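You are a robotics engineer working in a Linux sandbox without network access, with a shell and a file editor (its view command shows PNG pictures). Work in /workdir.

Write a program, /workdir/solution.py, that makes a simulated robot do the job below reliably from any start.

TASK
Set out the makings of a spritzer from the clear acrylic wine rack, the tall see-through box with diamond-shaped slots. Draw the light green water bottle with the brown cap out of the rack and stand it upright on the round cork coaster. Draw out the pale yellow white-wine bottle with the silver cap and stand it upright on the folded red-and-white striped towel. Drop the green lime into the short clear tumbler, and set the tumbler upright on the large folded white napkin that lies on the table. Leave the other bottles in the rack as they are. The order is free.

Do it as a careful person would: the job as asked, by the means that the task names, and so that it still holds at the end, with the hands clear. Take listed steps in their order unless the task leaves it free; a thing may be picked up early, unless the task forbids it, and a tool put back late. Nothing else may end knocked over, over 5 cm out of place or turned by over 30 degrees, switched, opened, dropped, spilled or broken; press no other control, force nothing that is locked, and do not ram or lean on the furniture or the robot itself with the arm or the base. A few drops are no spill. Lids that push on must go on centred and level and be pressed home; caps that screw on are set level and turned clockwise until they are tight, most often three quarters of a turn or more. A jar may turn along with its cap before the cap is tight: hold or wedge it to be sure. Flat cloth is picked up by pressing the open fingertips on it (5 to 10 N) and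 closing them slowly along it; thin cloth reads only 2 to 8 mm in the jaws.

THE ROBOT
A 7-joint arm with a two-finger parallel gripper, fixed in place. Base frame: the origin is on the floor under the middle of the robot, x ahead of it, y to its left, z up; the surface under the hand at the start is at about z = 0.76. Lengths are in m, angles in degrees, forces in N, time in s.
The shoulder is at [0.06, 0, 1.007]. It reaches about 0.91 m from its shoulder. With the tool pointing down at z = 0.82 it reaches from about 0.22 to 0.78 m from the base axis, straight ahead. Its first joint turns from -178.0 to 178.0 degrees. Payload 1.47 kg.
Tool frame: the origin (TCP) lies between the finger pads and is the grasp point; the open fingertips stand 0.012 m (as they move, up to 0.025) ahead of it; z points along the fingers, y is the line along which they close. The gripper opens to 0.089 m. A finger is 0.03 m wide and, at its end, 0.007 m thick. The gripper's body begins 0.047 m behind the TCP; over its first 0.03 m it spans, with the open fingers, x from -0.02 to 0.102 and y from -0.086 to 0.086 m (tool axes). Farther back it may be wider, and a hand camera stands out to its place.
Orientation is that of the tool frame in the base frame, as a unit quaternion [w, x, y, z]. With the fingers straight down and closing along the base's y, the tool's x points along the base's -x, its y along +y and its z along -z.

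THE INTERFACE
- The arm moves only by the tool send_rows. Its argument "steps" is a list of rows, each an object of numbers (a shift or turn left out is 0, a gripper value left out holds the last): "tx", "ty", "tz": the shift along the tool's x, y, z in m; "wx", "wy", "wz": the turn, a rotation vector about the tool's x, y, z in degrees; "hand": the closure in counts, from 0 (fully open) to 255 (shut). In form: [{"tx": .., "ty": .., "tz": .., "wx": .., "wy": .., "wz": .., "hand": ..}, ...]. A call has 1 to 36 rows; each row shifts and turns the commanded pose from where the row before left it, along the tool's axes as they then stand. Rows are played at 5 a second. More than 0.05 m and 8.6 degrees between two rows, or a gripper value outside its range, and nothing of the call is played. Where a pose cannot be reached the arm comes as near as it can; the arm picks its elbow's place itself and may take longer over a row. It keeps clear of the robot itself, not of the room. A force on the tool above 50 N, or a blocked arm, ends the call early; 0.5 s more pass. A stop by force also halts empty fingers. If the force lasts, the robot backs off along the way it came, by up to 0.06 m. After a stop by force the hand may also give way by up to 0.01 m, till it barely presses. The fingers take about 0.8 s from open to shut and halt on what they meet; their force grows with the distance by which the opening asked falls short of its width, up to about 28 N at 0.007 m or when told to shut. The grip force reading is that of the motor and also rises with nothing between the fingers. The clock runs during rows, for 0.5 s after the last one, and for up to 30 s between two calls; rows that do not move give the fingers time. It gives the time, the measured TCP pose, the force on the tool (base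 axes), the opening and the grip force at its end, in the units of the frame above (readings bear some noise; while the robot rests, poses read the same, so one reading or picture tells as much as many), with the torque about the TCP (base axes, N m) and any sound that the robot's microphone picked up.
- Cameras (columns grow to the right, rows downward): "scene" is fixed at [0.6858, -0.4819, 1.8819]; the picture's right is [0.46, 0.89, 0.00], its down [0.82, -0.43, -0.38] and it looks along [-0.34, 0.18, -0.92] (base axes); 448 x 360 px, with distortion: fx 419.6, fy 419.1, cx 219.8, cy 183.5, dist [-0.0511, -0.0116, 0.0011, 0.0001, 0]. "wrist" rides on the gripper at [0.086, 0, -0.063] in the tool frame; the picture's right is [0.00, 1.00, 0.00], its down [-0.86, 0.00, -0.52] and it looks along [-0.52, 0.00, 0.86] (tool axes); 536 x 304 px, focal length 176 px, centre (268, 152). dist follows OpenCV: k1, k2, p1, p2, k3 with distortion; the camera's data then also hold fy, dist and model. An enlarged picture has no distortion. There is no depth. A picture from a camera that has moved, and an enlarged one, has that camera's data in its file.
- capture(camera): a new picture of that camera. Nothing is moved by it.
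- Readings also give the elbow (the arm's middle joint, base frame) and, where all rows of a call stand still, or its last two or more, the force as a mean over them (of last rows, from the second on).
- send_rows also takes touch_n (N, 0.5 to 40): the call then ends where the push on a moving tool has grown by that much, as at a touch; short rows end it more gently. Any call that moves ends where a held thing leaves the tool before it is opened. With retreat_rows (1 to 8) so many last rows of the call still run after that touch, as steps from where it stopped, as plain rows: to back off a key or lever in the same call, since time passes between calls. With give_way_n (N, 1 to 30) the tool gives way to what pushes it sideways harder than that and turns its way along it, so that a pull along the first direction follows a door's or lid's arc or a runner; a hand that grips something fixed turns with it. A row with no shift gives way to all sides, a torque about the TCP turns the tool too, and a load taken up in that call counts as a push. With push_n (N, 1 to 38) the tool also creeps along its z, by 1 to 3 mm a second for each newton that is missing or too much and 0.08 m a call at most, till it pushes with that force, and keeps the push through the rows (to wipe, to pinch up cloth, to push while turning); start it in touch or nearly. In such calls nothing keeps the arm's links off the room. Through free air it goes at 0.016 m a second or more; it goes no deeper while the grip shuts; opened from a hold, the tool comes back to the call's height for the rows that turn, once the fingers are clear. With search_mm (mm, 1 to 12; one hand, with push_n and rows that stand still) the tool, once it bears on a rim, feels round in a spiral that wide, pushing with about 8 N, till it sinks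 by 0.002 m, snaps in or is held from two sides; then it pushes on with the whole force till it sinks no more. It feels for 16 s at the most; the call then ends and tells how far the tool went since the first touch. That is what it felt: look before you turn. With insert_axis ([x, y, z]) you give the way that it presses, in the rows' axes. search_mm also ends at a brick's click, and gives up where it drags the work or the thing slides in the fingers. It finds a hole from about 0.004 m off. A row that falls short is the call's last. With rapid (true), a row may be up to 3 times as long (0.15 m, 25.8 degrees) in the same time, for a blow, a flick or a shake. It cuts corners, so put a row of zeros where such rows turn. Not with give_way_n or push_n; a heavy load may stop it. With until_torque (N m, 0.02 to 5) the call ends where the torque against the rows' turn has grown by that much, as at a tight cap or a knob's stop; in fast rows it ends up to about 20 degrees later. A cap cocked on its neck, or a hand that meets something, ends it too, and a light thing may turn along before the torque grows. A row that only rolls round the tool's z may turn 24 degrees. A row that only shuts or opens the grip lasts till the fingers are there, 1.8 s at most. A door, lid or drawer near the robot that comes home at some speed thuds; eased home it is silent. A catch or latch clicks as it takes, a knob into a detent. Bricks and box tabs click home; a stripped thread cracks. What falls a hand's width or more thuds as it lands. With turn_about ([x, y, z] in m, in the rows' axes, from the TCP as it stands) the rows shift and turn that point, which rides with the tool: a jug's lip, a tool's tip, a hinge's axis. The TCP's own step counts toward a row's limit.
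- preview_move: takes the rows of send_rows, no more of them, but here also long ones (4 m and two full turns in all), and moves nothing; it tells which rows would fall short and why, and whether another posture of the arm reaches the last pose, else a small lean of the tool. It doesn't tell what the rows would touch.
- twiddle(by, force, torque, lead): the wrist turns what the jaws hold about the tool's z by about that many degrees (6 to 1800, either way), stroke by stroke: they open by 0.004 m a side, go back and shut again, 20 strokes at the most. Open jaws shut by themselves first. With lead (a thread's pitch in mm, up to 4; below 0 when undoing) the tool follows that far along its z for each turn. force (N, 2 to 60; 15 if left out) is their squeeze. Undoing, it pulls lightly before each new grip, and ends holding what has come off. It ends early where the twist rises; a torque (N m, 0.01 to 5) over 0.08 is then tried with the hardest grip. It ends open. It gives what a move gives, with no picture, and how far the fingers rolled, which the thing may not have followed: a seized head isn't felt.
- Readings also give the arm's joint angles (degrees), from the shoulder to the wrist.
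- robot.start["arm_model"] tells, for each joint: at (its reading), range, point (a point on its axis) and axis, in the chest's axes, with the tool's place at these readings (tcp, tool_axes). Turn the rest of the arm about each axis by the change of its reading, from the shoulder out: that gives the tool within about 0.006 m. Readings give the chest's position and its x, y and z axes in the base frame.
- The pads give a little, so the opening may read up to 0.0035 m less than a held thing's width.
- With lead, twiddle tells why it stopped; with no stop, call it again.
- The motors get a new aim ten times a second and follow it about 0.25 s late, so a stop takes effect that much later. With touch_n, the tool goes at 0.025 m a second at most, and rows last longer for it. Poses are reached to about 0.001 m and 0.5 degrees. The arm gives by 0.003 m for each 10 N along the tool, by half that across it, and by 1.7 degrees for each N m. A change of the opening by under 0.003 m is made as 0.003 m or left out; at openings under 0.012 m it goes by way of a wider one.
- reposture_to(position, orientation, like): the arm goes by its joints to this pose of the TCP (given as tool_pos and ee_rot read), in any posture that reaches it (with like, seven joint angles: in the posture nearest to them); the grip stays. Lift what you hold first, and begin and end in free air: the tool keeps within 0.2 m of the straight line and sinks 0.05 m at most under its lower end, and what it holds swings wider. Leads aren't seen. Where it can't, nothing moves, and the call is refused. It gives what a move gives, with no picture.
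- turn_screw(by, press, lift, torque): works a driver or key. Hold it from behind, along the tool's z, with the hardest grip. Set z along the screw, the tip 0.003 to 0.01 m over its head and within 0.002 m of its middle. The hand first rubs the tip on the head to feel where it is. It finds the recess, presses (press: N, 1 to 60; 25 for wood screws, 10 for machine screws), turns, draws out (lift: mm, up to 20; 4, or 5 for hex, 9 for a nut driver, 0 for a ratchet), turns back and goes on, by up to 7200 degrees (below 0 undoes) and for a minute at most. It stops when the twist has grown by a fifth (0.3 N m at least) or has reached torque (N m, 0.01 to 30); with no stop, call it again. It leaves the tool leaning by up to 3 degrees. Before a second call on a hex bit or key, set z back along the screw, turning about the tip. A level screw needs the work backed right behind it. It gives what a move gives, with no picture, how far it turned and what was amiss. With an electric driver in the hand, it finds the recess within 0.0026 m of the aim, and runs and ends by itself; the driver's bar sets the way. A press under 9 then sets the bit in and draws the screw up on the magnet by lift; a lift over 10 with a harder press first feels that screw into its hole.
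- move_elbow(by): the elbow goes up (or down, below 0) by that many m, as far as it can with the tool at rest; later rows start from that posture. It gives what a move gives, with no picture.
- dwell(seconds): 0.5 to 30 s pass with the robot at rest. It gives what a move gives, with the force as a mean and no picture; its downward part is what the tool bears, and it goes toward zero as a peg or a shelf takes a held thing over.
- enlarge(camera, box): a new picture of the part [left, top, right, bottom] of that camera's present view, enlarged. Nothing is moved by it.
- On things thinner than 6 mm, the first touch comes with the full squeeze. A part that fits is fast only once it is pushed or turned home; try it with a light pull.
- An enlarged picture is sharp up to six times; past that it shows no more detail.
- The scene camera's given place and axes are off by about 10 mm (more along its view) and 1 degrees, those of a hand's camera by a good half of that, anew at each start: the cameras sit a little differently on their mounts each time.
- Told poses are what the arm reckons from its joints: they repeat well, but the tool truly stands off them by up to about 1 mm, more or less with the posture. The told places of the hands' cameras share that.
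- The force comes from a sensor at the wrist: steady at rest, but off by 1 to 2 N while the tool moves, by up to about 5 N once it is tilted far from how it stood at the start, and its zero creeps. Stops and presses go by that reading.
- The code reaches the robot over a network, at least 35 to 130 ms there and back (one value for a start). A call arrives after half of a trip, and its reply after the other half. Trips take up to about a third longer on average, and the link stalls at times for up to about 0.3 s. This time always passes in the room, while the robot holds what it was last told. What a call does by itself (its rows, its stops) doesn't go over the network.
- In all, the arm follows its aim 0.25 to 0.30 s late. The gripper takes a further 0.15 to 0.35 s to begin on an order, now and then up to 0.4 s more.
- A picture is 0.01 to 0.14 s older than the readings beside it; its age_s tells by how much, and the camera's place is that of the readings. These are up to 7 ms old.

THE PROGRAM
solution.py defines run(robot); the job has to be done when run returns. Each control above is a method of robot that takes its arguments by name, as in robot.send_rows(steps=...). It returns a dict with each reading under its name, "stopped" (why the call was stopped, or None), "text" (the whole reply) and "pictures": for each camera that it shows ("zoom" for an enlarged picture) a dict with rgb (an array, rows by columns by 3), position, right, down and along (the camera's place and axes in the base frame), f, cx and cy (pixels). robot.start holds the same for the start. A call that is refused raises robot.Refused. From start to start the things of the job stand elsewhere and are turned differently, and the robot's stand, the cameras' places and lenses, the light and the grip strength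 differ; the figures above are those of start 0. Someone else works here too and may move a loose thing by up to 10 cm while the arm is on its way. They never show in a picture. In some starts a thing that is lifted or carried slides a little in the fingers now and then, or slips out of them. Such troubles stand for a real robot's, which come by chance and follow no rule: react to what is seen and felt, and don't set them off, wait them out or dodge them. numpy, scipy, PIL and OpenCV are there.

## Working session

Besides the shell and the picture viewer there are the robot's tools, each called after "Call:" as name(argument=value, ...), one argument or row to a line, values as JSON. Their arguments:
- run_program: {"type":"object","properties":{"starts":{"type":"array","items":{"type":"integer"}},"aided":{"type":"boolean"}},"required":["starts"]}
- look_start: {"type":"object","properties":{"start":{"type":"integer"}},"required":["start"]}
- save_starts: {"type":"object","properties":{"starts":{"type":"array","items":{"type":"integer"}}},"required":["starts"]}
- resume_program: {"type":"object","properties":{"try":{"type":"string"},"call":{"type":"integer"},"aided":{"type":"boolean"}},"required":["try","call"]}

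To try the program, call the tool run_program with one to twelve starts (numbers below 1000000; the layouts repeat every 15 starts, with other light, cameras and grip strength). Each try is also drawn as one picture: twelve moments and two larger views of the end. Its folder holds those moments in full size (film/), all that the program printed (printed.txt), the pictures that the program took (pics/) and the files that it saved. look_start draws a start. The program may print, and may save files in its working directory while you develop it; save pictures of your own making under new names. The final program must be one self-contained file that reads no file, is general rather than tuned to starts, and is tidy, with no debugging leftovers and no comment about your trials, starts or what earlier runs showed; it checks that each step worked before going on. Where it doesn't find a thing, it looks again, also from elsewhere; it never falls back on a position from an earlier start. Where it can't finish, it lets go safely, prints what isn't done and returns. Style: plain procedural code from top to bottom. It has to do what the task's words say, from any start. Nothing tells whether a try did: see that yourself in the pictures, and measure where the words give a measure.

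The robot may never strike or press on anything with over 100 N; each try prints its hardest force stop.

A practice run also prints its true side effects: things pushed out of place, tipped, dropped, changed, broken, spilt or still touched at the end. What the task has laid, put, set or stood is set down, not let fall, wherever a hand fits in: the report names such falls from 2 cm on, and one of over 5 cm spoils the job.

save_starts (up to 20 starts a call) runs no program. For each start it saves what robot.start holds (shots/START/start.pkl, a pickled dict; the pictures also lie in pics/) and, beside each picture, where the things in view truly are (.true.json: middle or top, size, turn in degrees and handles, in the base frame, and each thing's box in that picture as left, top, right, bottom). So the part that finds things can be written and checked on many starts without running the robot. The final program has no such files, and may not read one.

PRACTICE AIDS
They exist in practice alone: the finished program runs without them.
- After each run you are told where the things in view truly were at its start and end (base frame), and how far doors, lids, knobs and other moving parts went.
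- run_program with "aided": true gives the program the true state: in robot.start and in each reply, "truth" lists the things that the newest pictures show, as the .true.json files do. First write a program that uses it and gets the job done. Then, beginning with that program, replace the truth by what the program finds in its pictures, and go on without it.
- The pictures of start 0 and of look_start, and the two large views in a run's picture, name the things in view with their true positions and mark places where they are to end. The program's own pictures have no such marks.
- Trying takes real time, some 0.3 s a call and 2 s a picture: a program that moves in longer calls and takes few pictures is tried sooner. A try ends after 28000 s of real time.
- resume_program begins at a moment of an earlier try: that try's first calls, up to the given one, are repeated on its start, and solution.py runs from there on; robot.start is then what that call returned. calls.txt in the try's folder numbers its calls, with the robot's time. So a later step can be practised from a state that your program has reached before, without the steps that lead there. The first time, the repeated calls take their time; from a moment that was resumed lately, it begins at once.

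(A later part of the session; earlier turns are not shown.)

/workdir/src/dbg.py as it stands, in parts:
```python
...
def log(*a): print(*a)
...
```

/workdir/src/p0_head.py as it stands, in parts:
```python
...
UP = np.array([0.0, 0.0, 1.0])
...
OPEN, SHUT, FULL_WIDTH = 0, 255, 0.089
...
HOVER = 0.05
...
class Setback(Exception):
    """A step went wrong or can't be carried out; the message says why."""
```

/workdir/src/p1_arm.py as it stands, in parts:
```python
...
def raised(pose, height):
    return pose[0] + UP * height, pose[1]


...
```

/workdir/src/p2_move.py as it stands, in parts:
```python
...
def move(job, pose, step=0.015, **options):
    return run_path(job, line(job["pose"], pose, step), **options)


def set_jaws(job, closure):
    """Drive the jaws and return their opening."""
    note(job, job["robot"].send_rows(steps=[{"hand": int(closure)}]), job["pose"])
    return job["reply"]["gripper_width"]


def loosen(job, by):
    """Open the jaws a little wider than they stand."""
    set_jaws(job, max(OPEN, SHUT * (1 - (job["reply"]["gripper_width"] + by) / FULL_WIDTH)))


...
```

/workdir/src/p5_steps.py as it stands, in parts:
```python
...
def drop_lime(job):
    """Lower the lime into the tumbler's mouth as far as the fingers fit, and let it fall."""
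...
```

```bash
cd /workdir && cat src/p2_move.py src/p4_plan.py
```

```text
# ---------------------------------------------------------------- moving

def measured_pose(reply):
    w, x, y, z = reply["ee_rot"]
    return np.array(reply["tool_pos"]), Rotation.from_quat([x, y, z, w]).as_matrix()


def note(job, reply, aim):
    """Keep the newest readings and the pose that the next rows start from."""
    pose = measured_pose(reply)
    adrift = np.linalg.norm(pose[0] - aim[0]) > 0.003 or np.linalg.norm(pose[1] - aim[1]) > 0.05
    job["reply"], job["q"] = reply, rad(reply["joint angles"])
    job["pose"] = pose if reply["stopped"] or adrift else aim
    trace(job, reply)
    return reply["stopped"]


def run_path(job, path, **options):
    """Send the poses as rows. Returns why the robot stopped early, or None."""
    for first in range(0, len(path), 36):
        (position, axes), rows = job["pose"], []
        for pose in path[first:first + 36]:
            spin = Rotation.from_matrix(axes.T @ pose[1]).as_rotvec(degrees=True)
            values = [*(axes.T @ (pose[0] - position)), *spin]
            rows.append(dict(zip(("tx", "ty", "tz", "wx", "wy", "wz"), map(float, values))))
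            position, axes = pose
        stopped = note(job, job["robot"].send_rows(steps=rows, **options), (position, axes))
        if stopped:
            return stopped
    return None


def move(job, pose, step=0.015, **options):
    return run_path(job, line(job["pose"], pose, step), **options)


def set_jaws(job, closure):
    """Drive the jaws and return their opening."""
    note(job, job["robot"].send_rows(steps=[{"hand": int(closure)}]), job["pose"])
    return job["reply"]["gripper_width"]


def loosen(job, by):
    """Open the jaws a little wider than they stand."""
    set_jaws(job, max(OPEN, SHUT * (1 - (job["reply"]["gripper_width"] + by) / FULL_WIDTH)))


def rest(job):
    """Stand still for a moment and return the mean upward force on the tool."""
    note(job, job["robot"].send_rows(steps=[{}] * 3), job["pose"])
    return job["reply"]["contact_force"][2]


def travel(job, way):
    """Run the empty hand along a way through free air, and make sure that it arrives."""
    stopped = run_path(job, dense(job["pose"], way, 0.035, rad(7)))
    if stopped or np.linalg.norm(job["pose"][0] - way[-1][0]) > 0.006:
        raise Setback("the arm didn't get where it was sent")


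def carry_along(job, path, step=0.02, swing=rad(5)):
    """Run a path with a thing in the jaws, and go on where it has merely shifted in them."""
    for _ in range(10):
        stopped = run_path(job, dense(job["pose"], path, step, swing))
        if job["reply"]["gripper_width"] < THINGS[job["held"]]["width"][0] - 0.008:
            name, job["held"] = job["held"], None
            raise Setback(f"the {name} slipped out of the jaws")
        if not stopped:
            return
        if "left the tool" not in stopped:
            break
        apart = [np.linalg.norm(p - job["pose"][0]) + 0.1 * np.linalg.norm(r - job["pose"][1]) for p, r in path]
        path = path[int(np.argmin(apart)):]
    raise Setback(f"the arm was stopped while it carried the {job['held']}")


# ---------------------------------------------------------------- the room

def bottle_shape(name, top, along):
    """Obstacles for a bottle with the top of its cap at top and its foot in the direction along."""
    bottle, across = THINGS[name], unit(np.cross(along, UP + [0.01, 0, 0]))
    frame = top, np.column_stack([along, across, np.cross(along, across)])
    return [box(frame, (0.01, 0, 0), (0.1, 0, 0), 0.018),
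            box(frame, (0.125, 0, 0), (bottle["height"] - 0.02, 0, 0), bottle["radius"])]


def room_obstacles(job, *leave_out):
    """What the arm has to keep clear of, as far as it is known by now.

    The rack's frame has its origin on the rack's face, midway between the two bottles' slots, and
    its axes point into the rack, to the left and up."""
    obstacles = []
    if "rack" in job:
        rack, low_slot = job["rack"], -SLOT_PITCH / 2
        obstacles += [box(rack, (0, -1, -1), (1, 1, 1)),                          # rack
                      box(rack, (-0.03, -1, -1), (1, 1, -0.28)),                  # books under it
                      box(rack, (-0.095, 0.2, -1), (1, 1, 1)),                    # shelf
                      box(rack, (-0.225, 0.36, -1), (-0.185, 0.46, -0.345)),      # brush
                      box(rack, (-0.135, -1, -1), (1, -0.3, -0.13)),              # wine glasses
                      box(rack, (-0.22, -1, -1), (1, -0.45, -0.33)),              # tray
                      box(rack, (-0.097, low_slot, -0.149), (0, low_slot, -0.149), 0.018),
                      box(rack, (-0.078, 0, -0.228), (0, 0, -0.228), 0.018)]      # other bottles
    for name, seen in job["seen"].items():
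        if name in leave_out:
            continue
        if name in BOTTLES:
            obstacles += bottle_shape(name, seen["at"], seen["along"])
        elif name in ("tumbler", "lime"):
            obstacles.append(column(seen["at"], THINGS[name]["height"], THINGS[name]["radius"]))
    return obstacles


def free_spot(job, name):
    """Where a thing's foot is to go: the middle of its goal, or a little off it if that is tight."""
    thing, goal = THINGS[name], THINGS[name]["goal"]
    middle = job["seen"][goal]["at"] + UP * THINGS[goal]["height"]
    if name == "lime":
        return job["seen"][goal]["at"] + UP * 0.065
    shifts = np.array([heading(a) * r for r in (0, 0.5, 1) for a in rad(np.arange(0, 360, 30))])
    spots = middle + shifts * THINGS[goal]["leeway"]
    obstacles = room_obstacles(job, name, "lime")
    if goal != "coaster":
        obstacles.append(column(job["seen"]["coaster"]["at"], 0.3, 0.08))
    if goal != "towel":
        towel = job["seen"]["towel"]
        obstacles.append(box((towel["at"], turn(UP, towel["angle"])), (-0.06, -0.06, 0), (0.06, 0.06, 0.1)))
    heights = np.linspace(0.03, thing["height"] * 0.6 + 0.02, 5)
    gaps = gaps_to(obstacles, spots[:, None] + heights[:, None] * UP, thing["radius"])
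    return spots[np.argmax(np.minimum(gaps, 0.03) - 0.3 * np.linalg.norm(spots - middle, axis=1))]


# ---------------------------------------------------------------- grips
# A grip tells the tool's "pose" on the thing, the pose "ready" before it, the "lift" that follows,
# the balls of the loaded "hand", the TCP's place "over" the thing's foot once it is upright, and
# a "merit" from 0 to 1.

def neck_grip(name, top, along, beside, slant):
    """The tool's pose at a bottle's neck, slanted toward beside, with the camera behind the cap."""
    z = along * np.cos(slant) + beside * np.sin(slant)
    x = beside * np.cos(slant) - along * np.sin(slant)
    return top + along * THINGS[name]["grip"] - z * 0.003, np.column_stack([x, np.cross(z, x), z])


def draw_path(job, name, side, slant):
    """Poses that draw a bottle out of its slot and swing it upright.

    The jaws can't bear a level bottle by its neck. So the foot slides along the slot while the
    neck rises as far as the slot allows, and it leaves the rack only when the bottle is steep."""
    length, radius, top = THINGS[name]["height"], THINGS[name]["radius"], job["seen"][name]["at"]
    into, left = job["rack"][1].T[:2]
    out = (job["rack"][0] - top) @ into
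    face = top + into * out - UP * radius * np.sqrt(2)
    depths = np.minimum([length - out, 0.165, 0.1, 0.06, 0.04, 0.03, 0.02, 0.012], length - out)
    tilts = rad([0, 3, 10, 18.5, 26.5, 32.5, 39, 45])
    path = []
    for share in np.linspace(0, 7, 25)[1:]:
        depth, tilt = np.interp(share, range(8), depths), np.interp(share, range(8), tilts)
        foot = face + into * depth + UP * (radius * np.sqrt(1 + np.cos(tilt) ** 2) + 0.003)
        along = into * np.cos(tilt) - UP * np.sin(tilt)
        position, axes = neck_grip(name, foot - along * length, along, side * left, slant)
        path.append((position, turn(left, -rad(3.5) * min(1, tilt / rad(35))) @ axes))
    position, axes = path[-1]
    for share in np.linspace(0, 1, 17)[1:]:
        path.append((position - into * 0.19 * share - UP * 0.09 * share ** 2,
                     turn(left, rad(48.5) * share) @ axes))
    return path


def bottle_grips(job, name):
    """Grips on a bottle's neck: from either side if it lies in the rack, from all round if it stands."""
    bottle, top, along = THINGS[name], job["seen"][name]["at"], job["seen"][name]["along"]
    standing, grips = along[2] < -0.9, []
    options = [(rad(a), 38, 1) for a in range(0, 360, 30)] if standing else \
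        [(side, slant, merit) for slant, merit in ((38, 1), (38, 0.99), (33, 0.7), (44, 0.6)) for side in (1, -1)]
    for side, slant, merit in options:
        beside = heading(side) if standing else side * np.cross(UP, along)
        pose = neck_grip(name, top, along, beside, rad(slant))
        body = np.linspace(0.14, bottle["height"] - 0.025, 4)[:, None] - bottle["grip"]
        grips.append({"pose": pose, "ready": (pose[0] - along * 0.1 - beside * 0.015, pose[1]),
                      "lift": line(pose, raised(pose, HOVER)) if standing else draw_path(job, name, side, rad(slant)),
                      "hand": np.vstack([HAND, np.hstack([body * (along @ pose[1]), [[bottle["radius"]]] * 4])]),
                      "over": bottle["height"] - bottle["grip"], "merit": merit})
    return grips


def tumbler_grips(job, name):
    """Grips across the tumbler just under its rim."""
    foot, grips = job["seen"][name]["at"], []
    for pitch, merit in ((70, 1), (88, 0.9), (55, 0.85), (42, 0.6)):
        for swing in (0, 25, -25, 50, -50, 80, -80):
            axes = tool_axes(azimuth(foot) + rad(swing), rad(pitch))
            pose = foot + UP * 0.073, axes
            grips.append({"pose": pose, "ready": backed_off(pose, 0.11), "lift": line(pose, raised(pose, 0.07)),
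                          "hand": np.vstack([HAND, [*(-0.03 * UP @ axes), 0.048]]),
                          "over": 0.073, "merit": merit * (1 - abs(swing) / 400)})
    return grips


def lime_grips(job, name):
    """Fingertip grips on the lime, best across its short axis. The lift turns the tool straight down."""
    foot, angle, grips = job["seen"][name]["at"], job["seen"][name]["angle"], []
    inward = -unit(foot * [1, 1, 0]) * max(0, np.hypot(*foot[:2]) - 0.6)
    for pitch, merit in ((90, 1), (72, 0.95), (55, 0.8)):
        for skew in rad(np.arange(0, 360, 22.5)):
            axes = tool_axes(angle + skew, rad(pitch))
            pose = foot + UP * 0.024 - axes[:, 2] * 0.01, axes
            above = pose[0] + UP * 0.06 + inward / 3, axes
            lift = line(pose, above) + line(above, (pose[0] + UP * 0.14 + inward, tool_axes(angle + skew, rad(90))))
            grips.append({"pose": pose, "ready": backed_off(pose, 0.12), "lift": lift,
                          "hand": np.vstack([HAND, (0, 0, 0.01, 0.03)]),
                          "over": 0.034, "merit": merit * (1 - 0.6 * abs(np.sin(skew)))})
    return grips


def possible_grips(job, name):
    return (bottle_grips if name in BOTTLES else tumbler_grips if name == "tumbler" else lime_grips)(job, name)


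# ---------------------------------------------------------------- planning

def go(job, pose):
    """Take the empty hand to a pose by a free way."""
    for seed in range(4):
        ways = routes(job["arm"], job["q"], pose, room_obstacles(job), OPEN_HAND, seed)[0]
        if ways:
            return travel(job, ways[0])
    raise Setback("the arm finds no free way")


def carry_path(job, start, position, swing, bulge):
    """Poses round the shoulder from start to position, turning about the vertical by swing.

    swing and bulge (of the arc's radius) may be arrays of one length: one path for each."""
    centre = job["arm"]["point"][0] * [1, 1, 0]
    first, last = start[0] - centre, position - centre
    sweep = wrap(azimuth(last) - azimuth(first))
    path = []
    for time in np.linspace(0, 1, 31)[1:]:
        share = (time + time * time * (3 - 2 * time)) / 2
        radius = np.hypot(*first[:2]) * (1 - share) + np.hypot(*last[:2]) * share
        radius = radius + np.asarray(bulge)[..., None] * np.sin(np.pi * share)
        height = first[2] + (last[2] - first[2]) * share ** 2
        spin = Rotation.from_rotvec(np.asarray(swing)[..., None] * UP * share).as_matrix()
        path.append((centre + heading(azimuth(first) + sweep * share) * radius + UP * height, spin @ start[1]))
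    return path


def plan_carry(job, name, grip, q, start):
    """How well each of the postures q can carry a thing from start to its goal and let go of it.

    Also returns the best path for each, which ends a little above the goal."""
    arm, obstacles = job["arm"], room_obstacles(job, name, THINGS[name]["goal"])
    end = free_spot(job, name) + UP * grip["over"]
    options = [(swing, bulge) for swing in rad(np.arange(-180, 181, 20)) for bulge in (0, -0.12, 0.1)]
    swing, bulge = np.tile(options, (len(q), 1)).T
    path = carry_path(job, start, end + UP * HOVER, swing, bulge)
    axes = path[-1][1]
    down = [(end + UP * HOVER * share, axes) for share in (0.6, 0.3, 0)]
    away = [(end - axes[:, :, 2] * distance, axes) for distance in (0, 0.025, 0.05, 0.075)]
    q, carried = follow(arm, np.repeat(q, len(options), 0), path + down, obstacles, grip["hand"])
    grade = np.minimum(carried, follow(arm, q, away, obstacles, OPEN_HAND)[1])
    grade = (grade * (1 - 0.05 * np.abs(swing) - 0.5 * np.abs(bulge))).reshape(-1, len(options))
    return grade.max(1), [carry_path(job, start, end + UP * HOVER, *options[i]) for i in grade.argmax(1)]


def plan_fetch(job, name):
    """Choose the grip, and the way to it, with which a thing's whole journey goes best."""
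    arm, obstacles = job["arm"], room_obstacles(job, name)
    grips = possible_grips(job, name)
    promise = []
    for grip in grips:
        q = postures(arm, grip["pose"], tries=24)
        promise.append(grip["merit"] * follow(arm, q, [grip["pose"]], obstacles, OPEN_HAND)[1].max() if len(q) else 0)
    best = 0, None, None
    for index in np.argsort(promise)[::-1][:12]:
        grip = grips[index]
        if best[0] >= min(0.6, promise[index]):
            break
        job["seed"] += 1
        ways, q, grade = routes(arm, job["q"], grip["ready"], room_obstacles(job), OPEN_HAND, job["seed"])
        if not ways:
            continue
        q, reached = follow(arm, q, line(grip["ready"], grip["pose"]), obstacles, OPEN_HAND)
        q, lifted = follow(arm, q, grip["lift"], obstacles, HAND)
        grade = np.minimum(np.minimum(reached, lifted), 1.3 * grade)
        keep = [i for i in np.argsort(-grade)[:6] if grade[i] * grip["merit"] > best[0]]
        if keep:
            carried = plan_carry(job, name, grip, q[keep], grip["lift"][-1])[0]
            values = np.minimum(grade[keep], carried) * grip["merit"]
            if values.max() > best[0]:
                best = values.max(), index, ways[keep[values.argmax()]]
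    if best[0] <= 0:
        raise Setback(f"the arm has no way to take the {name} to the {THINGS[name]['goal']}")
    log('plan', name, '%.2f' % best[0], best[1], 'promise %.2f' % max(promise), 'seed', job['seed'])
    return best[1:]
```

```bash
cd /workdir && cat src/p5_steps.py src/see_aided.py src/dbg.py; cat tmp/mont.py tmp/pr.sh
```

```text
# ---------------------------------------------------------------- handling

def pick_up(job, name):
    """Go to a thing, look at it closely, grip it and lift it. Returns the grip."""
    for _ in range(4):
        planned = job["seen"][name]["at"]
        index, way = plan_fetch(job, name)
        chosen = possible_grips(job, name)[index]
        travel(job, way)
        if not look_again(job, name):
            search(job, name)
        elif np.linalg.norm(job["seen"][name]["at"] - planned) < 0.02:
            break
    else:
        raise Setback(f"the {name} doesn't stay where it is seen")
    grip = min(possible_grips(job, name), key=lambda grip: np.linalg.norm(grip["pose"][1] - chosen["pose"][1]))
    along = job["seen"][name]["along"] if name in BOTTLES else grip["pose"][1][:, 2]
    before, planned = (grip["pose"][0] - along * 0.075, grip["pose"][1]), job["seen"][name]["at"]
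    move(job, before)
    if not look_again(job, name) or np.linalg.norm(job["seen"][name]["at"] - planned) > 0.012:
        raise Setback(f"the {name} was moved")
    grip = min(possible_grips(job, name), key=lambda grip: np.linalg.norm(grip["pose"][1] - chosen["pose"][1]))
    before = grip["pose"][0] - along * 0.065, grip["pose"][1]
    touched = run_path(job, [before] + line(before, grip["pose"], 0.005), touch_n=4)
    narrowest, widest = THINGS[name]["width"]
    if (touched and np.linalg.norm(job["pose"][0] - grip["pose"][0]) > 0.005) \
            or not narrowest < set_jaws(job, SHUT) < widest:
        set_jaws(job, OPEN)
        move(job, before)
        raise Setback(f"the jaws missed the {name}")
    job["held"] = name
    carry_along(job, grip["lift"], 0.01, rad(2.5))
    return grip


def bring(job, name, grip):
    """Carry the held thing to a little above its goal, looking again at the goal on the way."""
    goal = THINGS[name]["goal"]
    for _ in range(4):
        planned = job["seen"][goal]["at"]
        grades, paths = plan_carry(job, name, grip, job["q"][None], job["pose"])
        log('carry', grades)
        if grades[0] <= 0:
            raise Setback(f"the arm has no way to take the {name} to the {goal}")
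        path = paths[0]
        last = max([i for i, pose in enumerate(path) if in_sight(job, pose, goal)], default=len(path) - 1)
        carry_along(job, path[:last + 1])
        look_again(job, goal)
        if np.linalg.norm(job["seen"][goal]["at"] - planned) < 0.012:
            end = free_spot(job, name) + UP * (grip["over"] + HOVER), path[-1][1]
            return carry_along(job, path[last + 1:-1] + [end])
    raise Setback(f"the {goal} doesn't stay where it is seen")


def set_down(job, depth):
    """Lower the held thing till it stands, hand its weight over, let go and back off."""
    name = job["held"]
    hanging, lowest = rest(job), raised(job["pose"], -depth)
    while job["pose"][0][2] > lowest[0][2] + 0.002 and move(job, lowest, 0.003, touch_n=3):
        for _ in range(8):
            pressed = rest(job) - hanging
            if pressed > THINGS[name]["weight"]:
                return let_go(job)
            move(job, raised(job["pose"], -0.0012 - 0.00015 * (THINGS[name]["weight"] - pressed)))
    raise Setback(f"the {name} met nothing to stand on")


def let_go(job):
    """Open gently, sink if a cap still hangs on a pad, open fully and back off."""
    name, standing = job["held"], job["reply"]["contact_force"][2]
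    position, axes = job["pose"]
    loosen(job, 0.008)
    for _ in range(3):
        if name in BOTTLES and job["reply"]["contact_force"][2] < standing - 4:
            move(job, raised(job["pose"], -0.005))
    set_jaws(job, OPEN)
    job["held"] = None
    if name in BOTTLES:
        job["seen"][name] = {"at": position + axes[:, 2] * 0.003 + UP * 0.04, "along": -UP}
    else:
        job["seen"][name] = {"at": position * [1, 1, 0] + UP * TABLE, "angle": 0.0}
    move(job, backed_off(job["pose"], 0.08))


def drop_lime(job):
    """Lower the lime into the tumbler's mouth as far as the fingers fit, and let it fall."""
    above = job["pose"]
    move(job, raised(above, -HOVER - 0.03), 0.003, touch_n=2.5)
    log('lime drop z', job["pose"][0][2] - job["seen"]["tumbler"]["at"][2])
    move(job, raised(job["pose"], 0.003))
    loosen(job, 0.005)
    job["held"], job["seen"]["lime"] = None, dict(job["seen"]["tumbler"])
    move(job, raised(above, 0.03))
    set_jaws(job, OPEN)


def deliver(job, name):
    grip = pick_up(job, name)
    bring(job, name, grip)
    if name == "lime":
        drop_lime(job)
    else:
        set_down(job, HOVER + 0.02)
    look_again(job, name)


def run(robot):
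    job = {"robot": robot, "arm": arm_model(robot.start), "seen": {}, "held": None, "seed": 0}
    note(job, robot.start, measured_pose(robot.start))
    try:
        survey(job)
        for name in ("tumbler", "lime", WINE, WATER):
            for _ in range(3):
                try:
                    deliver(job, name)
                    break
                except Setback as trouble:
                    print('SETBACK', trouble)
                    set_jaws(job, OPEN)
        final_views(job)
    finally:
        dump()

import pickle
DATA=[]
TN={'tumbler':'tumbler','lime':'lime',WINE:'white wine bottle',WATER:'mineral water bottle','napkin':'folded napkin','towel':'folded tea towel','coaster':'coaster'}
TRUE={}
def dump():
    pickle.dump(DATA,open('data.pkl','wb')); print(' '*1500)
def snap(job,tag,box=None,camera='wrist'):
    r=job['robot'].enlarge(camera=camera,box=box) if box else job['robot'].capture(camera=camera)
    for t in r['truth']: TRUE[t['name']]=t
    DATA.append({'tag':tag,'pic':list(r['pictures'].values())[0],'pose':measured_pose(job['reply']),'truth':dict(TRUE),'now':[t['name'] for t in r['truth']],'w':job['reply']['gripper_width'],'held':job['held']})
def from_truth(job,name):
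    t=TRUE[TN[name]];c=np.array(t['centre'])
    if name in BOTTLES:
        if t['tilt']>45:
            into=heading(rad(t['yaw']-90)); job['seen'][name]={'at':c-into*(0.1535 if name==WINE else 0.144)-UP*0.001,'along':into}
        else: job['seen'][name]={'at':c+UP*(0.1535 if name==WINE else 0.144),'along':-UP}
    else:
        job['seen'][name]={'at':np.r_[c[:2],t['foot_top_z'][0] if name=='tumbler' else TABLE],'angle':rad(t['yaw'])}
    log('   true',name,c,t['tilt'],t['yaw'],t['foot_top_z'])
VIEWS=[(-22,0.5,1.15,-22,65),(0,0.5,1.2,0,62),(22,0.5,1.15,22,65),(15,0.55,1.3,5,28),(-15,0.55,1.3,-5,28)]
def survey(job):
    A=azimuth(job['arm']['ahead'])
    for t in job['robot'].start['truth']: TRUE[t['name']]=t
    for da,r,z,dh,pitch in VIEWS:
        go(job,(heading(A+rad(da))*r+UP*z,tool_axes(A+rad(dh),rad(pitch))))
        snap(job,'table' if pitch>45 else 'rack')
        if pitch<45: snap(job,'rackzoom',[134,0,402,152])
    for n in TN: from_truth(job,n)
    into=job['seen'][WINE]['along']
    job['rack']=(sum(job['seen'][b]['at']+into*THINGS[b]['out'] for b in BOTTLES)/2,np.column_stack([into,np.cross(UP,into),UP]))
def final_views(job):
    A=azimuth(job['arm']['ahead'])
    for da,r,z,dh,pitch in [(-20,0.5,1.25,-20,65),(15,0.5,1.25,15,65)]:
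        go(job,(heading(A+rad(da))*r+UP*z,tool_axes(A+rad(dh),rad(pitch))))
        snap(job,'final')
def look_again(job,name):
    snap(job,'again '+name); from_truth(job,name); return True
def search(job,name): pass
def in_sight(job,pose,goal):
    if job['held'] not in BOTTLES: return True
    v=(job['seen'][goal]['at']-pose[0])*[1,1,0]; d=np.linalg.norm(v)
    return 0.14<d<0.3 and v@unit(pose[1][:,2]*[1,1,0])>-0.03


np.set_printoptions(precision=4, suppress=True, linewidth=220)
def log(*a): print(*a)
def trace(job, r):
    if 'tool_pos' not in r: return
    import inspect
    who = [f.function for f in inspect.stack()[2:5]]
    p, R = measured_pose(r)
    e = np.degrees(Rotation.from_matrix(R @ job['pose'][1].T).as_rotvec())
    print(f"T {'<'.join(who)[:34]:34s} t={r['time']} p={p} dp={((p-job['pose'][0])*1000).round(1)} dr={e.round(1)} F={r['contact_force']} T={r['wrist_torque']} w={r['gripper_width']} g={r['gripper_force']} q={[round(a) for a in r['joint angles']]} {r['stopped'] or ''} {r.get('sound') or ''}")
import sys,cv2,numpy as np
# usage: mont.py cols scale files...
cols=int(sys.argv[1]); sc=float(sys.argv[2]); fs=sys.argv[3:]
ims=[cv2.imread(f) for f in fs]
H=max(i.shape[0] for i in ims);W=max(i.shape[1] for i in ims)
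out=[]
for f,i in zip(fs,ims):
    o=np.zeros((H,W,3),np.uint8);o[:i.shape[0],:i.shape[1]]=i
    o=cv2.resize(o,None,fx=sc,fy=sc,interpolation=cv2.INTER_CUBIC if sc>1 else cv2.INTER_AREA)
    cv2.putText(o,f.split('/')[-1][:-4],(3,14),0,0.5,(0,255,255),1)
    out.append(o)
while len(out)%cols: out.append(out[0]*0)
cv2.imwrite('/workdir/tmp/m.png',np.vstack([np.hstack(out[i:i+cols]) for i in range(0,len(out),cols)]))
#!/bin/bash
sed -E 's/^T //; s/<+(run|module|_run).{0,22} t=/ t=/; s/ q=\[.*\] / /; s/stopped in row//; s/; the comm.*//; s/ dp=\[[^]]*\] dr=\[[^]]*\]//' "$1/printed.txt" | cut -c1-${2:-170} | grep -v '^ *$'
```

```bash
cd /workdir && python3 - <<'E'
import re
s=open('src/p5_steps.py').read()
old=s[s.index('def drop_lime'):s.index('def deliver')]
new='''def drop_lime(job):
    """Lower the lime into the tumbler's mouth till the fingertips are just above the rim, and let it fall."""
    above = job["pose"]
    if move(job, raised(above, -HOVER), 0.004, touch_n=2.5):
        move(job, above)
        raise Setback("the lime met the tumbler's rim")
    loosen(job, 0.016)
    job["held"], job["seen"]["lime"] = None, dict(job["seen"]["tumbler"])
    move(job, raised(above, 0.03))
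    set_jaws(job, OPEN)


'''
s=s.replace(old,new)
s=s.replace('''    loosen(job, 0.008)
    for _ in range(3):
        if name in BOTTLES and job["reply"]["contact_force"][2] < standing - 4:
            move(job, raised(job["pose"], -0.005))
''','''    if name in BOTTLES:
        loosen(job, 0.008)
        for _ in range(3):
            if job["reply"]["contact_force"][2] < standing - 4:
                move(job, raised(job["pose"], -0.004))
''')
open('src/p5_steps.py','w').write(s)
s=open('src/p4_plan.py').read()
s=s.replace('''return job["seen"][goal]["at"] + UP * 0.065''','''return job["seen"][goal]["at"] + UP * 0.084''')
open('src/p4_plan.py','w').write(s)
E
./build.sh p0_head.py p1_arm.py p2_move.py p4_plan.py p5_steps.py dbg.py see_aided.py; ls start0/pics shots/0 shots/0/pics
```

```text
shots/0:
pics
start.pkl

shots/0/pics:
000_scene.json
000_scene.png
000_scene.true.json
000_wrist.json
000_wrist.png
000_wrist.true.json

start0/pics:
000_scene.json
000_scene.png
000_wrist.json
000_wrist.png
```

View /workdir/start0/pics/000_scene.png

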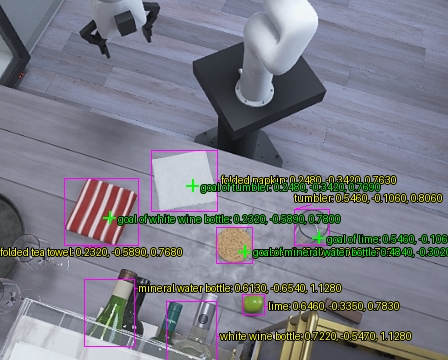

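Call:
run_program(
  starts=[0,2,3,4,5],
  aided=true,
)

```text
start 0: the program ran to its end; ended at 211 s after 95 calls; force stops 0; side effects: none; picture: runs/018_start0/film.png
truly, at the start (base frame, m): mineral water bottle middle [0.613, -0.654, 1.128], turned 45.0 degrees; coaster middle [0.484, -0.302, 0.763], turned 50.0 degrees; lime middle [0.646, -0.335, 0.783], turned 84.0 degrees; tumbler middle [0.546, -0.106, 0.806], turned 64.0 degrees; folded napkin middle [0.248, -0.342, 0.763], turned 165.0 degrees; white wine bottle middle [0.722, -0.547, 1.128], turned 45.0 degrees; folded tea towel middle [0.232, -0.589, 0.768], turned -135.0 degrees
truly, at the end (base frame, m): mineral water bottle middle [0.494, -0.291, 0.906], turned 47.0 degrees; coaster middle [0.484, -0.303, 0.763], turned 50.0 degrees; lime middle [0.253, -0.342, 0.802], turned 90.0 degrees; tumbler middle [0.251, -0.345, 0.812], turned 66.0 degrees; folded napkin middle [0.248, -0.342, 0.763], turned 165.0 degrees; white wine bottle middle [0.234, -0.585, 0.923], turned 0.0 degrees; folded tea towel middle [0.231, -0.589, 0.766], turned -135.0 degrees; screw cap middle [0.494, -0.291, 1.04], turned 47.0 degrees; foil capsule middle [0.523, -0.564, 0.979], turned 45.0 degrees; bottle opener middle [0.866, -0.336, 1.247], turned -60.0 degrees; screw cap middle [0.234, -0.585, 1.068], turned 0.0 degrees
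9 -0.3027  1.0122] dp=[0.5 1.1 1.6] dr=[ 0.5 -0.1  0.1] F=[0.2, 1.0, 3.4] T=[0.07, -0.1, 0.0] w=0.04 g=0.0 q=[32, 39, -73, 91, 0, 81, 97]  
T set_jaws<let_go<set_down           t=201.0 p=[ 0.4871 -0.3024  1.012 ] dp=[0.7 1.4 1.4] dr=[ 0.5 -0.3 -0. ] F=[0.4, 0.1, 3.2] T=[0.12, -0.06, -0.04] w=0.0887 g=0.1 q=[32, 39, -73, 91, 0, 81, 98]  
T run_path<move<let_go               t=203.0 p=[ 0.5204 -0.2697  1.0694] dp=[0. 0. 0.] dr=[0. 0. 0.] F=[0.0, 0.2, 0.5] T=[0.01, -0.03, -0.01] w=0.0887 g=0.0 q=[29, 41, -71, 75, 1, 94, 97]  
   true water bottle [ 0.494 -0.291  0.906] 0 47.0 [0.766, 1.046]
T run_path<travel<go                 t=207.7 p=[ 0.2165 -0.449   1.2511] dp=[-0.3  1.6  1.1] dr=[ 0.2  0.2 -0. ] F=[0.2, 0.1, 0.1] T=[0.0, 0.02, -0.02] w=0.0887 g=0.0 q=[10, -33, -52, 91, -35, 85, 18]  
T run_path<travel<go                 t=211.1 p=[ 0.4371 -0.2437  1.2506] dp=[1.1 1.  0.6] dr=[ 0.   0.2 -0.1] F=[0.2, -0.5, 0.1] T=[0.06, 0.03, 0.02] w=0.0887 g=0.1 q=[26, -28, -40, 97, -25, 81, 15]

start 2: the program ran to its end; ended at 196 s after 93 calls; force stops 0; side effects: none; picture: runs/018_start2/film.png
truly, at the start (base frame, m): mineral water bottle middle [0.542, -0.654, 1.128], turned 45.0 degrees; coaster middle [0.377, -0.405, 0.763], turned -137.0 degrees; lime middle [0.58, -0.372, 0.783], turned -174.0 degrees; tumbler middle [0.387, -0.013, 0.806], turned 160.0 degrees; folded napkin middle [0.252, -0.235, 0.763], turned 138.0 degrees; white wine bottle middle [0.652, -0.548, 1.128], turned 45.0 degrees; folded tea towel middle [0.161, -0.589, 0.768], turned -135.0 degrees; screw cap middle [0.549, -0.445, 1.127], turned 45.0 degrees; screw cap middle [0.447, -0.559, 1.127], turned 45.0 degrees; foil capsule middle [0.452, -0.565, 0.979],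 turned 45.0 degrees; screw cap middle [0.508, -0.512, 0.9], turned 45.0 degrees
truly, at the end (base frame, m): mineral water bottle middle [0.38, -0.403, 0.906], turned 44.0 degrees; coaster middle [0.377, -0.405, 0.763], turned -137.0 degrees; lime middle [0.248, -0.236, 0.804], turned 175.0 degrees; tumbler middle [0.253, -0.236, 0.812], turned -160.0 degrees; folded napkin middle [0.252, -0.235, 0.763], turned 138.0 degrees; white wine bottle middle [0.16, -0.585, 0.923], turned 2.0 degrees; folded tea towel middle [0.161, -0.589, 0.766], turned -135.0 degrees; screw cap middle [0.38, -0.403, 1.04], turned 44.0 degrees; bottle opener middle [0.795, -0.336, 1.247], turned -60.0 degrees; foil capsule middle [0.452, -0.565, 0.979], turned 45.0 degrees
[-0.7 -0.2  0.6] dr=[-0.1 -0.  -0.1] F=[0.4, 0.2, -0.3] T=[0.0, 0.04, 0.02] w=0.0391 g=0.1 q=[53, -53, -89, 95, -21, 81, -80]  
T set_jaws<let_go<set_down           t=186.6 p=[ 0.3767 -0.4058  1.0147] dp=[-0.7 -0.1  0.3] dr=[-0.1 -0.  -0.1] F=[0.4, 0.4, -0.2] T=[-0.03, 0.04, 0.01] w=0.0889 g=0.2 q=[53, -53, -89, 95, -21, 81, -80]  
T run_path<move<let_go               t=188.3 p=[ 0.3472 -0.4351  1.078 ] dp=[0. 0. 0.] dr=[0. 0. 0.] F=[0.7, 0.4, -0.4] T=[-0.02, 0.07, 0.02] w=0.0889 g=0.1 q=[57, -51, -89, 80, -19, 93, -82]  
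   true water bottle [ 0.38  -0.403  0.906] 0 44.0 [0.766, 1.046]
T run_path<travel<go                 t=193.3 p=[ 0.2409 -0.4381  1.2505] dp=[-0.1 -0.   0.5] dr=[-0.  -0.1 -0. ] F=[0.3, 0.2, -0.1] T=[-0.03, 0.04, -0.01] w=0.0889 g=0.0 q=[-9, -23, -44, 93, -19, 78, 8]  
T run_path<travel<go                 t=196.2 p=[ 0.4478 -0.2205  1.2509] dp=[-0.9  0.1  0.9] dr=[-0.1  0.  -0. ] F=[0.2, 0.0, 0.4] T=[0.03, 0.03, 0.0] w=0.0889 g=0.0 q=[6, -22, -26, 98, -12, 77, 6]

start 3: the program ran to its end; ended at 200 s after 96 calls; force stops 0; side effects: none; picture: runs/018_start3/film.png
truly, at the start (base frame, m): mineral water bottle middle [0.613, -0.654, 1.128], turned 45.0 degrees; coaster middle [0.4, -0.489, 0.763], turned 38.0 degrees; lime middle [0.68, -0.206, 0.783], turned -91.0 degrees; tumbler middle [0.573, -0.105, 0.806], turned -96.0 degrees; folded napkin middle [0.439, -0.25, 0.763], turned -113.0 degrees; white wine bottle middle [0.722, -0.547, 1.128], turned 45.0 degrees; folded tea towel middle [0.232, -0.589, 0.768], turned -135.0 degrees; screw cap middle [0.62, -0.445, 1.127], turned 45.0 degrees; screw cap middle [0.518, -0.559, 1.127], turned 45.0 degrees; foil capsule middle [0.523, -0.565, 0.979], turned 45.0 degrees; screw cap middle [0.579, -0.512, 0.9], turned 45.0 degrees
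truly, at the end (base frame, m): mineral water bottle middle [0.402, -0.492, 0.906], turned 45.0 degrees; coaster middle [0.401, -0.487, 0.763], turned 38.0 degrees; lime middle [0.431, -0.253, 0.802], turned -72.0 degrees; tumbler middle [0.439, -0.251, 0.812], turned -96.0 degrees; folded napkin middle [0.439, -0.25, 0.763], turned -113.0 degrees; white wine bottle middle [0.232, -0.588, 0.923], turned -3.0 degrees; folded tea towel middle [0.232, -0.589, 0.766], turned -135.0 degrees; screw cap middle [0.402, -0.492, 1.04], turned 45.0 degrees
dp=[1.6 1.5 0.6] dr=[-0.1  0.1  0. ] F=[-0.6, -0.2, -1.3] T=[-0.08, 0.0, 0.07] w=0.0397 g=0.0 q=[11, 57, -85, 86, 22, 71, 69]  
T set_jaws<let_go<set_down           t=191.6 p=[ 0.403  -0.4886  1.0148] dp=[1.5 1.6 0.3] dr=[-0.1  0.2 -0. ] F=[-0.5, -0.1, -1.2] T=[-0.09, -0.01, 0.08] w=0.0888 g=0.1 q=[11, 57, -85, 86, 22, 71, 69]  
T run_path<move<let_go               t=193.4 p=[ 0.4352 -0.4558  1.0741] dp=[0. 0. 0.] dr=[0. 0. 0.] F=[-0.2, -0.1, -1.4] T=[-0.1, 0.06, 0.03] w=0.0888 g=0.1 q=[11, 54, -86, 75, 19, 82, 71]  
   true water bottle [ 0.402 -0.492  0.906] 0 45.0 [0.766, 1.046]
T run_path<travel<go                 t=197.2 p=[ 0.2528 -0.4305  1.2496] dp=[ 0.6  1.2 -0.4] dr=[-0.4  0.2 -0.1] F=[0.4, -0.3, -1.1] T=[-0.04, 0.01, 0.0] w=0.0888 g=0.0 q=[62, 20, -143, 94, 21, 78, -20]  
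T run_path<travel<go                 t=200.2 p=[ 0.4549 -0.2084  1.2489] dp=[ 0.7  0.6 -1.1] dr=[-0.4  0.1 -0.1] F=[0.3, -0.2, 0.0] T=[-0.02, 0.02, 0.01] w=0.0888 g=0.0 q=[81, 34, -137, 97, 35, 85, -28]

start 4: the program ran to its end; ended at 201 s after 95 calls; force stops 0; side effects: none; picture: runs/018_start4/film.png
truly, at the start (base frame, m): mineral water bottle middle [0.683, -0.654, 1.128], turned 45.0 degrees; coaster middle [0.239, -0.348, 0.763], turned -73.0 degrees; lime middle [0.723, -0.303, 0.783], turned 99.0 degrees; tumbler middle [0.735, -0.119, 0.806], turned 137.0 degrees; folded napkin middle [0.545, -0.375, 0.763], turned -85.0 degrees; white wine bottle middle [0.793, -0.547, 1.128], turned 45.0 degrees; folded tea towel middle [0.302, -0.589, 0.768], turned -135.0 degrees; screw cap middle [0.589, -0.559, 1.127], turned 45.0 degrees
truly, at the end (base frame, m): mineral water bottle middle [0.233, -0.35, 0.906], turned 46.0 degrees; coaster middle [0.239, -0.348, 0.763], turned -73.0 degrees; lime middle [0.538, -0.373, 0.806], turned 109.0 degrees; tumbler middle [0.544, -0.376, 0.812], turned 137.0 degrees; folded napkin middle [0.545, -0.375, 0.763], turned -85.0 degrees; white wine bottle middle [0.301, -0.588, 0.923], turned -2.0 degrees; folded tea towel middle [0.302, -0.589, 0.766], turned -135.0 degrees; screw cap middle [0.233, -0.35, 1.04], turned 46.0 degrees
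[-0.5  0.9  0.9] dr=[ 0.1 -0.2 -0.1] F=[0.0, -0.2, -0.1] T=[0.03, 0.0, -0.01] w=0.0391 g=0.1 q=[50, 68, -115, 135, 29, 65, 51]  
T set_jaws<let_go<set_down           t=192.0 p=[ 0.2377 -0.3465  1.0158] dp=[-0.5  0.9  0.8] dr=[ 0.1 -0.2 -0.1] F=[0.0, 0.0, 0.0] T=[0.01, -0.01, 0.0] w=0.0887 g=0.1 q=[50, 68, -115, 135, 29, 65, 51]  
T run_path<move<let_go               t=193.8 p=[ 0.2718 -0.3129  1.0739] dp=[0. 0. 0.] dr=[0. 0. 0.] F=[0.1, 0.0, 0.2] T=[0.03, -0.01, 0.0] w=0.0887 g=0.2 q=[52, 69, -121, 126, 24, 76, 54]  
   true water bottle [ 0.233 -0.35   0.906] 0 46.0 [0.766, 1.046]
T run_path<travel<go                 t=197.8 p=[ 0.271  -0.4203  1.2505] dp=[-0.2 -0.3  0.5] dr=[ 0.  -0.2 -0.2] F=[-0.5, 0.1, 0.5] T=[0.01, -0.06, 0.03] w=0.0887 g=0.0 q=[65, 20, -143, 94, 21, 79, -20]  
T run_path<travel<go                 t=200.9 p=[ 0.4627 -0.1881  1.2503] dp=[-0.4  0.4  0.3] dr=[-0.2  0.1 -0.2] F=[-0.5, 0.2, 0.3] T=[-0.03, -0.05, 0.0] w=0.0887 g=0.2 q=[84, 34, -138, 97, 35, 86, -28]

start 5: the program ran to its end; ended at 207 s after 95 calls; force stops 0; side effects: none; picture: runs/018_start5/film.png
truly, at the start (base frame, m): mineral water bottle middle [0.507, -0.69, 1.128], turned 45.0 degrees; coaster middle [0.383, -0.54, 0.763], turned 172.0 degrees; lime middle [0.506, -0.316, 0.783], turned 59.0 degrees; tumbler middle [0.606, -0.054, 0.806], turned 75.0 degrees; folded napkin middle [0.206, -0.322, 0.763], turned 60.0 degrees; white wine bottle middle [0.616, -0.583, 1.128], turned 45.0 degrees; folded tea towel middle [0.125, -0.624, 0.768], turned -135.0 degrees; screw cap middle [0.412, -0.595, 1.127], turned 45.0 degrees; screw cap middle [0.514, -0.48, 1.127], turned 45.0 degrees; foil capsule middle [0.417, -0.6, 0.979], turned 45.0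 degrees; screw cap middle [0.472, -0.547, 0.9], turned 45.0 degrees; acrylic wine rack middle [0.597, -0.671, 1.072], turned -135.0 degrees; black-labelled wine bottle middle [0.506, -0.689, 0.979], turned 45.0 degrees
truly, at the end (base frame, m): mineral water bottle middle [0.381, -0.538, 0.906], turned 65.0 degrees; coaster middle [0.383, -0.54, 0.763], turned 172.0 degrees; lime middle [0.214, -0.327, 0.802], turned 73.0 degrees; tumbler middle [0.205, -0.323, 0.812], turned 92.0 degrees; folded napkin middle [0.206, -0.322, 0.763], turned 60.0 degrees; white wine bottle middle [0.126, -0.623, 0.923], turned -16.0 degrees; folded tea towel middle [0.125, -0.624, 0.766], turned -135.0 degrees; screw cap middle [0.381, -0.538, 1.04], turned 65.0 degrees; bottle opener middle [0.76, -0.371, 1.247], turned -60.0 degrees; foil capsule middle [0.417, -0.6, 0.979], turned 45.0 degrees; screw cap middle [0.472, -0.547, 0.9], turned 45.0 degrees
4  1.1  2.7] dr=[-0.1  0.1 -0.1] F=[0.7, -0.3, 0.4] T=[0.02, 0.08, -0.08] w=0.042 g=0.1 q=[6, 33, -68, 100, -4, 46, 65]  
T set_jaws<let_go<set_down           t=198.2 p=[ 0.3811 -0.5319  1.0093] dp=[-0.5  1.2  2.3] dr=[-0.1  0.1 -0.1] F=[0.8, -0.3, 0.5] T=[0.03, 0.1, -0.1] w=0.0887 g=0.1 q=[6, 33, -68, 100, -4, 46, 65]  
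T run_path<move<let_go               t=200.0 p=[ 0.4023 -0.4888  1.0693] dp=[ 0.7 -0.9 -0.6] dr=[-0.1 -0.1 -0.1] F=[0.9, -0.1, 0.5] T=[-0.01, 0.1, -0.09] w=0.0887 g=0.1 q=[17, 28, -74, 97, -8, 56, 68]  
   true water bottle [ 0.381 -0.538  0.906] 0 65.0 [0.766, 1.046]
T run_path<travel<go                 t=203.7 p=[ 0.1864 -0.464   1.2494] dp=[ 1.1  0.4 -0.6] dr=[-0.1  0.1 -0.3] F=[0.7, -0.2, 0.1] T=[0.01, 0.08, -0.05] w=0.0887 g=0.0 q=[5, -31, -53, 91, -32, 83, 16]  
T run_path<travel<go                 t=206.8 p=[ 0.4197 -0.2747  1.2488] dp=[ 1.6 -0.6 -1.2] dr=[-0.3  0.2 -0.2] F=[0.1, -0.5, 0.6] T=[0.06, 0.03, 0.0] w=0.0887 g=0.2 q=[18, -26, -38, 97, -22, 79, 12]
```

```bash
cd /workdir && python3 - <<'E'
s=open('src/dbg.py').read()
s=s.replace("def log(*a): print(*a)","LOG=open('log.txt','w',buffering=1)\ndef log(*a): print(*a,file=LOG)").replace('    print(f"T','    log(f"T')
open('src/dbg.py','w').write(s)
s=open('src/see_aided.py').read()
s=s.replace("; print(' '*1500)","")
open('src/see_aided.py','w').write(s)
E
sed -i 's#"$1/printed.txt"#"$1/log.txt"#' tmp/pr.sh
./build.sh p0_head.py p1_arm.py p2_move.py p4_plan.py p5_steps.py dbg.py see_aided.py; grep -h -E "^(plan|carry|SETBACK)" runs/018_start*/printed.txt | cut -c1-100 | paste - - - - - - - - | cut -c1-330; ls runs/018_start0 | head; du -sh runs/018_start0
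```

```text
plan tumbler 1.00 0 promise 1.00 seed 1	carry [1.]	plan lime 0.62 25 promise 0.62 seed 2	carry [1.]	plan white-wine bottle 0.58 4 promise 0.58 seed 3	carry [0.9651]	plan water bottle 0.59 3 promise 1.00 seed 7	carry [1.]
plan tumbler 0.87 7 promise 1.00 seed 4	carry [0.9651]	plan lime 0.38 22 promise 0.38 seed 5	carry [1.]	plan white-wine bottle 0.57 4 promise 0.57 seed 6	carry [0.9651]	plan water bottle 0.55 4 promise 1.00 seed 11	carry [1.]
plan tumbler 1.00 0 promise 1.00 seed 1	carry [1.]	plan lime 0.93 0 promise 0.93 seed 2	carry [1.]	plan white-wine bottle 0.58 4 promise 0.58 seed 3	carry [0.9651]	plan water bottle 0.66 1 promise 1.00 seed 4	carry [1.]
plan tumbler 1.00 0 promise 1.00 seed 1	carry [1.]	plan lime 0.80 40 promise 0.80 seed 2	carry [1.]	plan white-wine bottle 0.59 4 promise 0.59 seed 3	carry [0.9651]	plan water bottle 0.86 1 promise 1.00 seed 4	carry [1.]
plan tumbler 0.98 0 promise 1.00 seed 1	carry [0.9825]	plan lime 1.00 0 promise 1.00 seed 2	carry [1.]	plan white-wine bottle 0.58 4 promise 0.58 seed 3	carry [0.9476]	plan water bottle 0.31 1 promise 1.00 seed 10	carry [0.3134]
calls.txt
data.pkl
film
film.png
pics
printed.txt
solution.py
23M	runs/018_start0
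```

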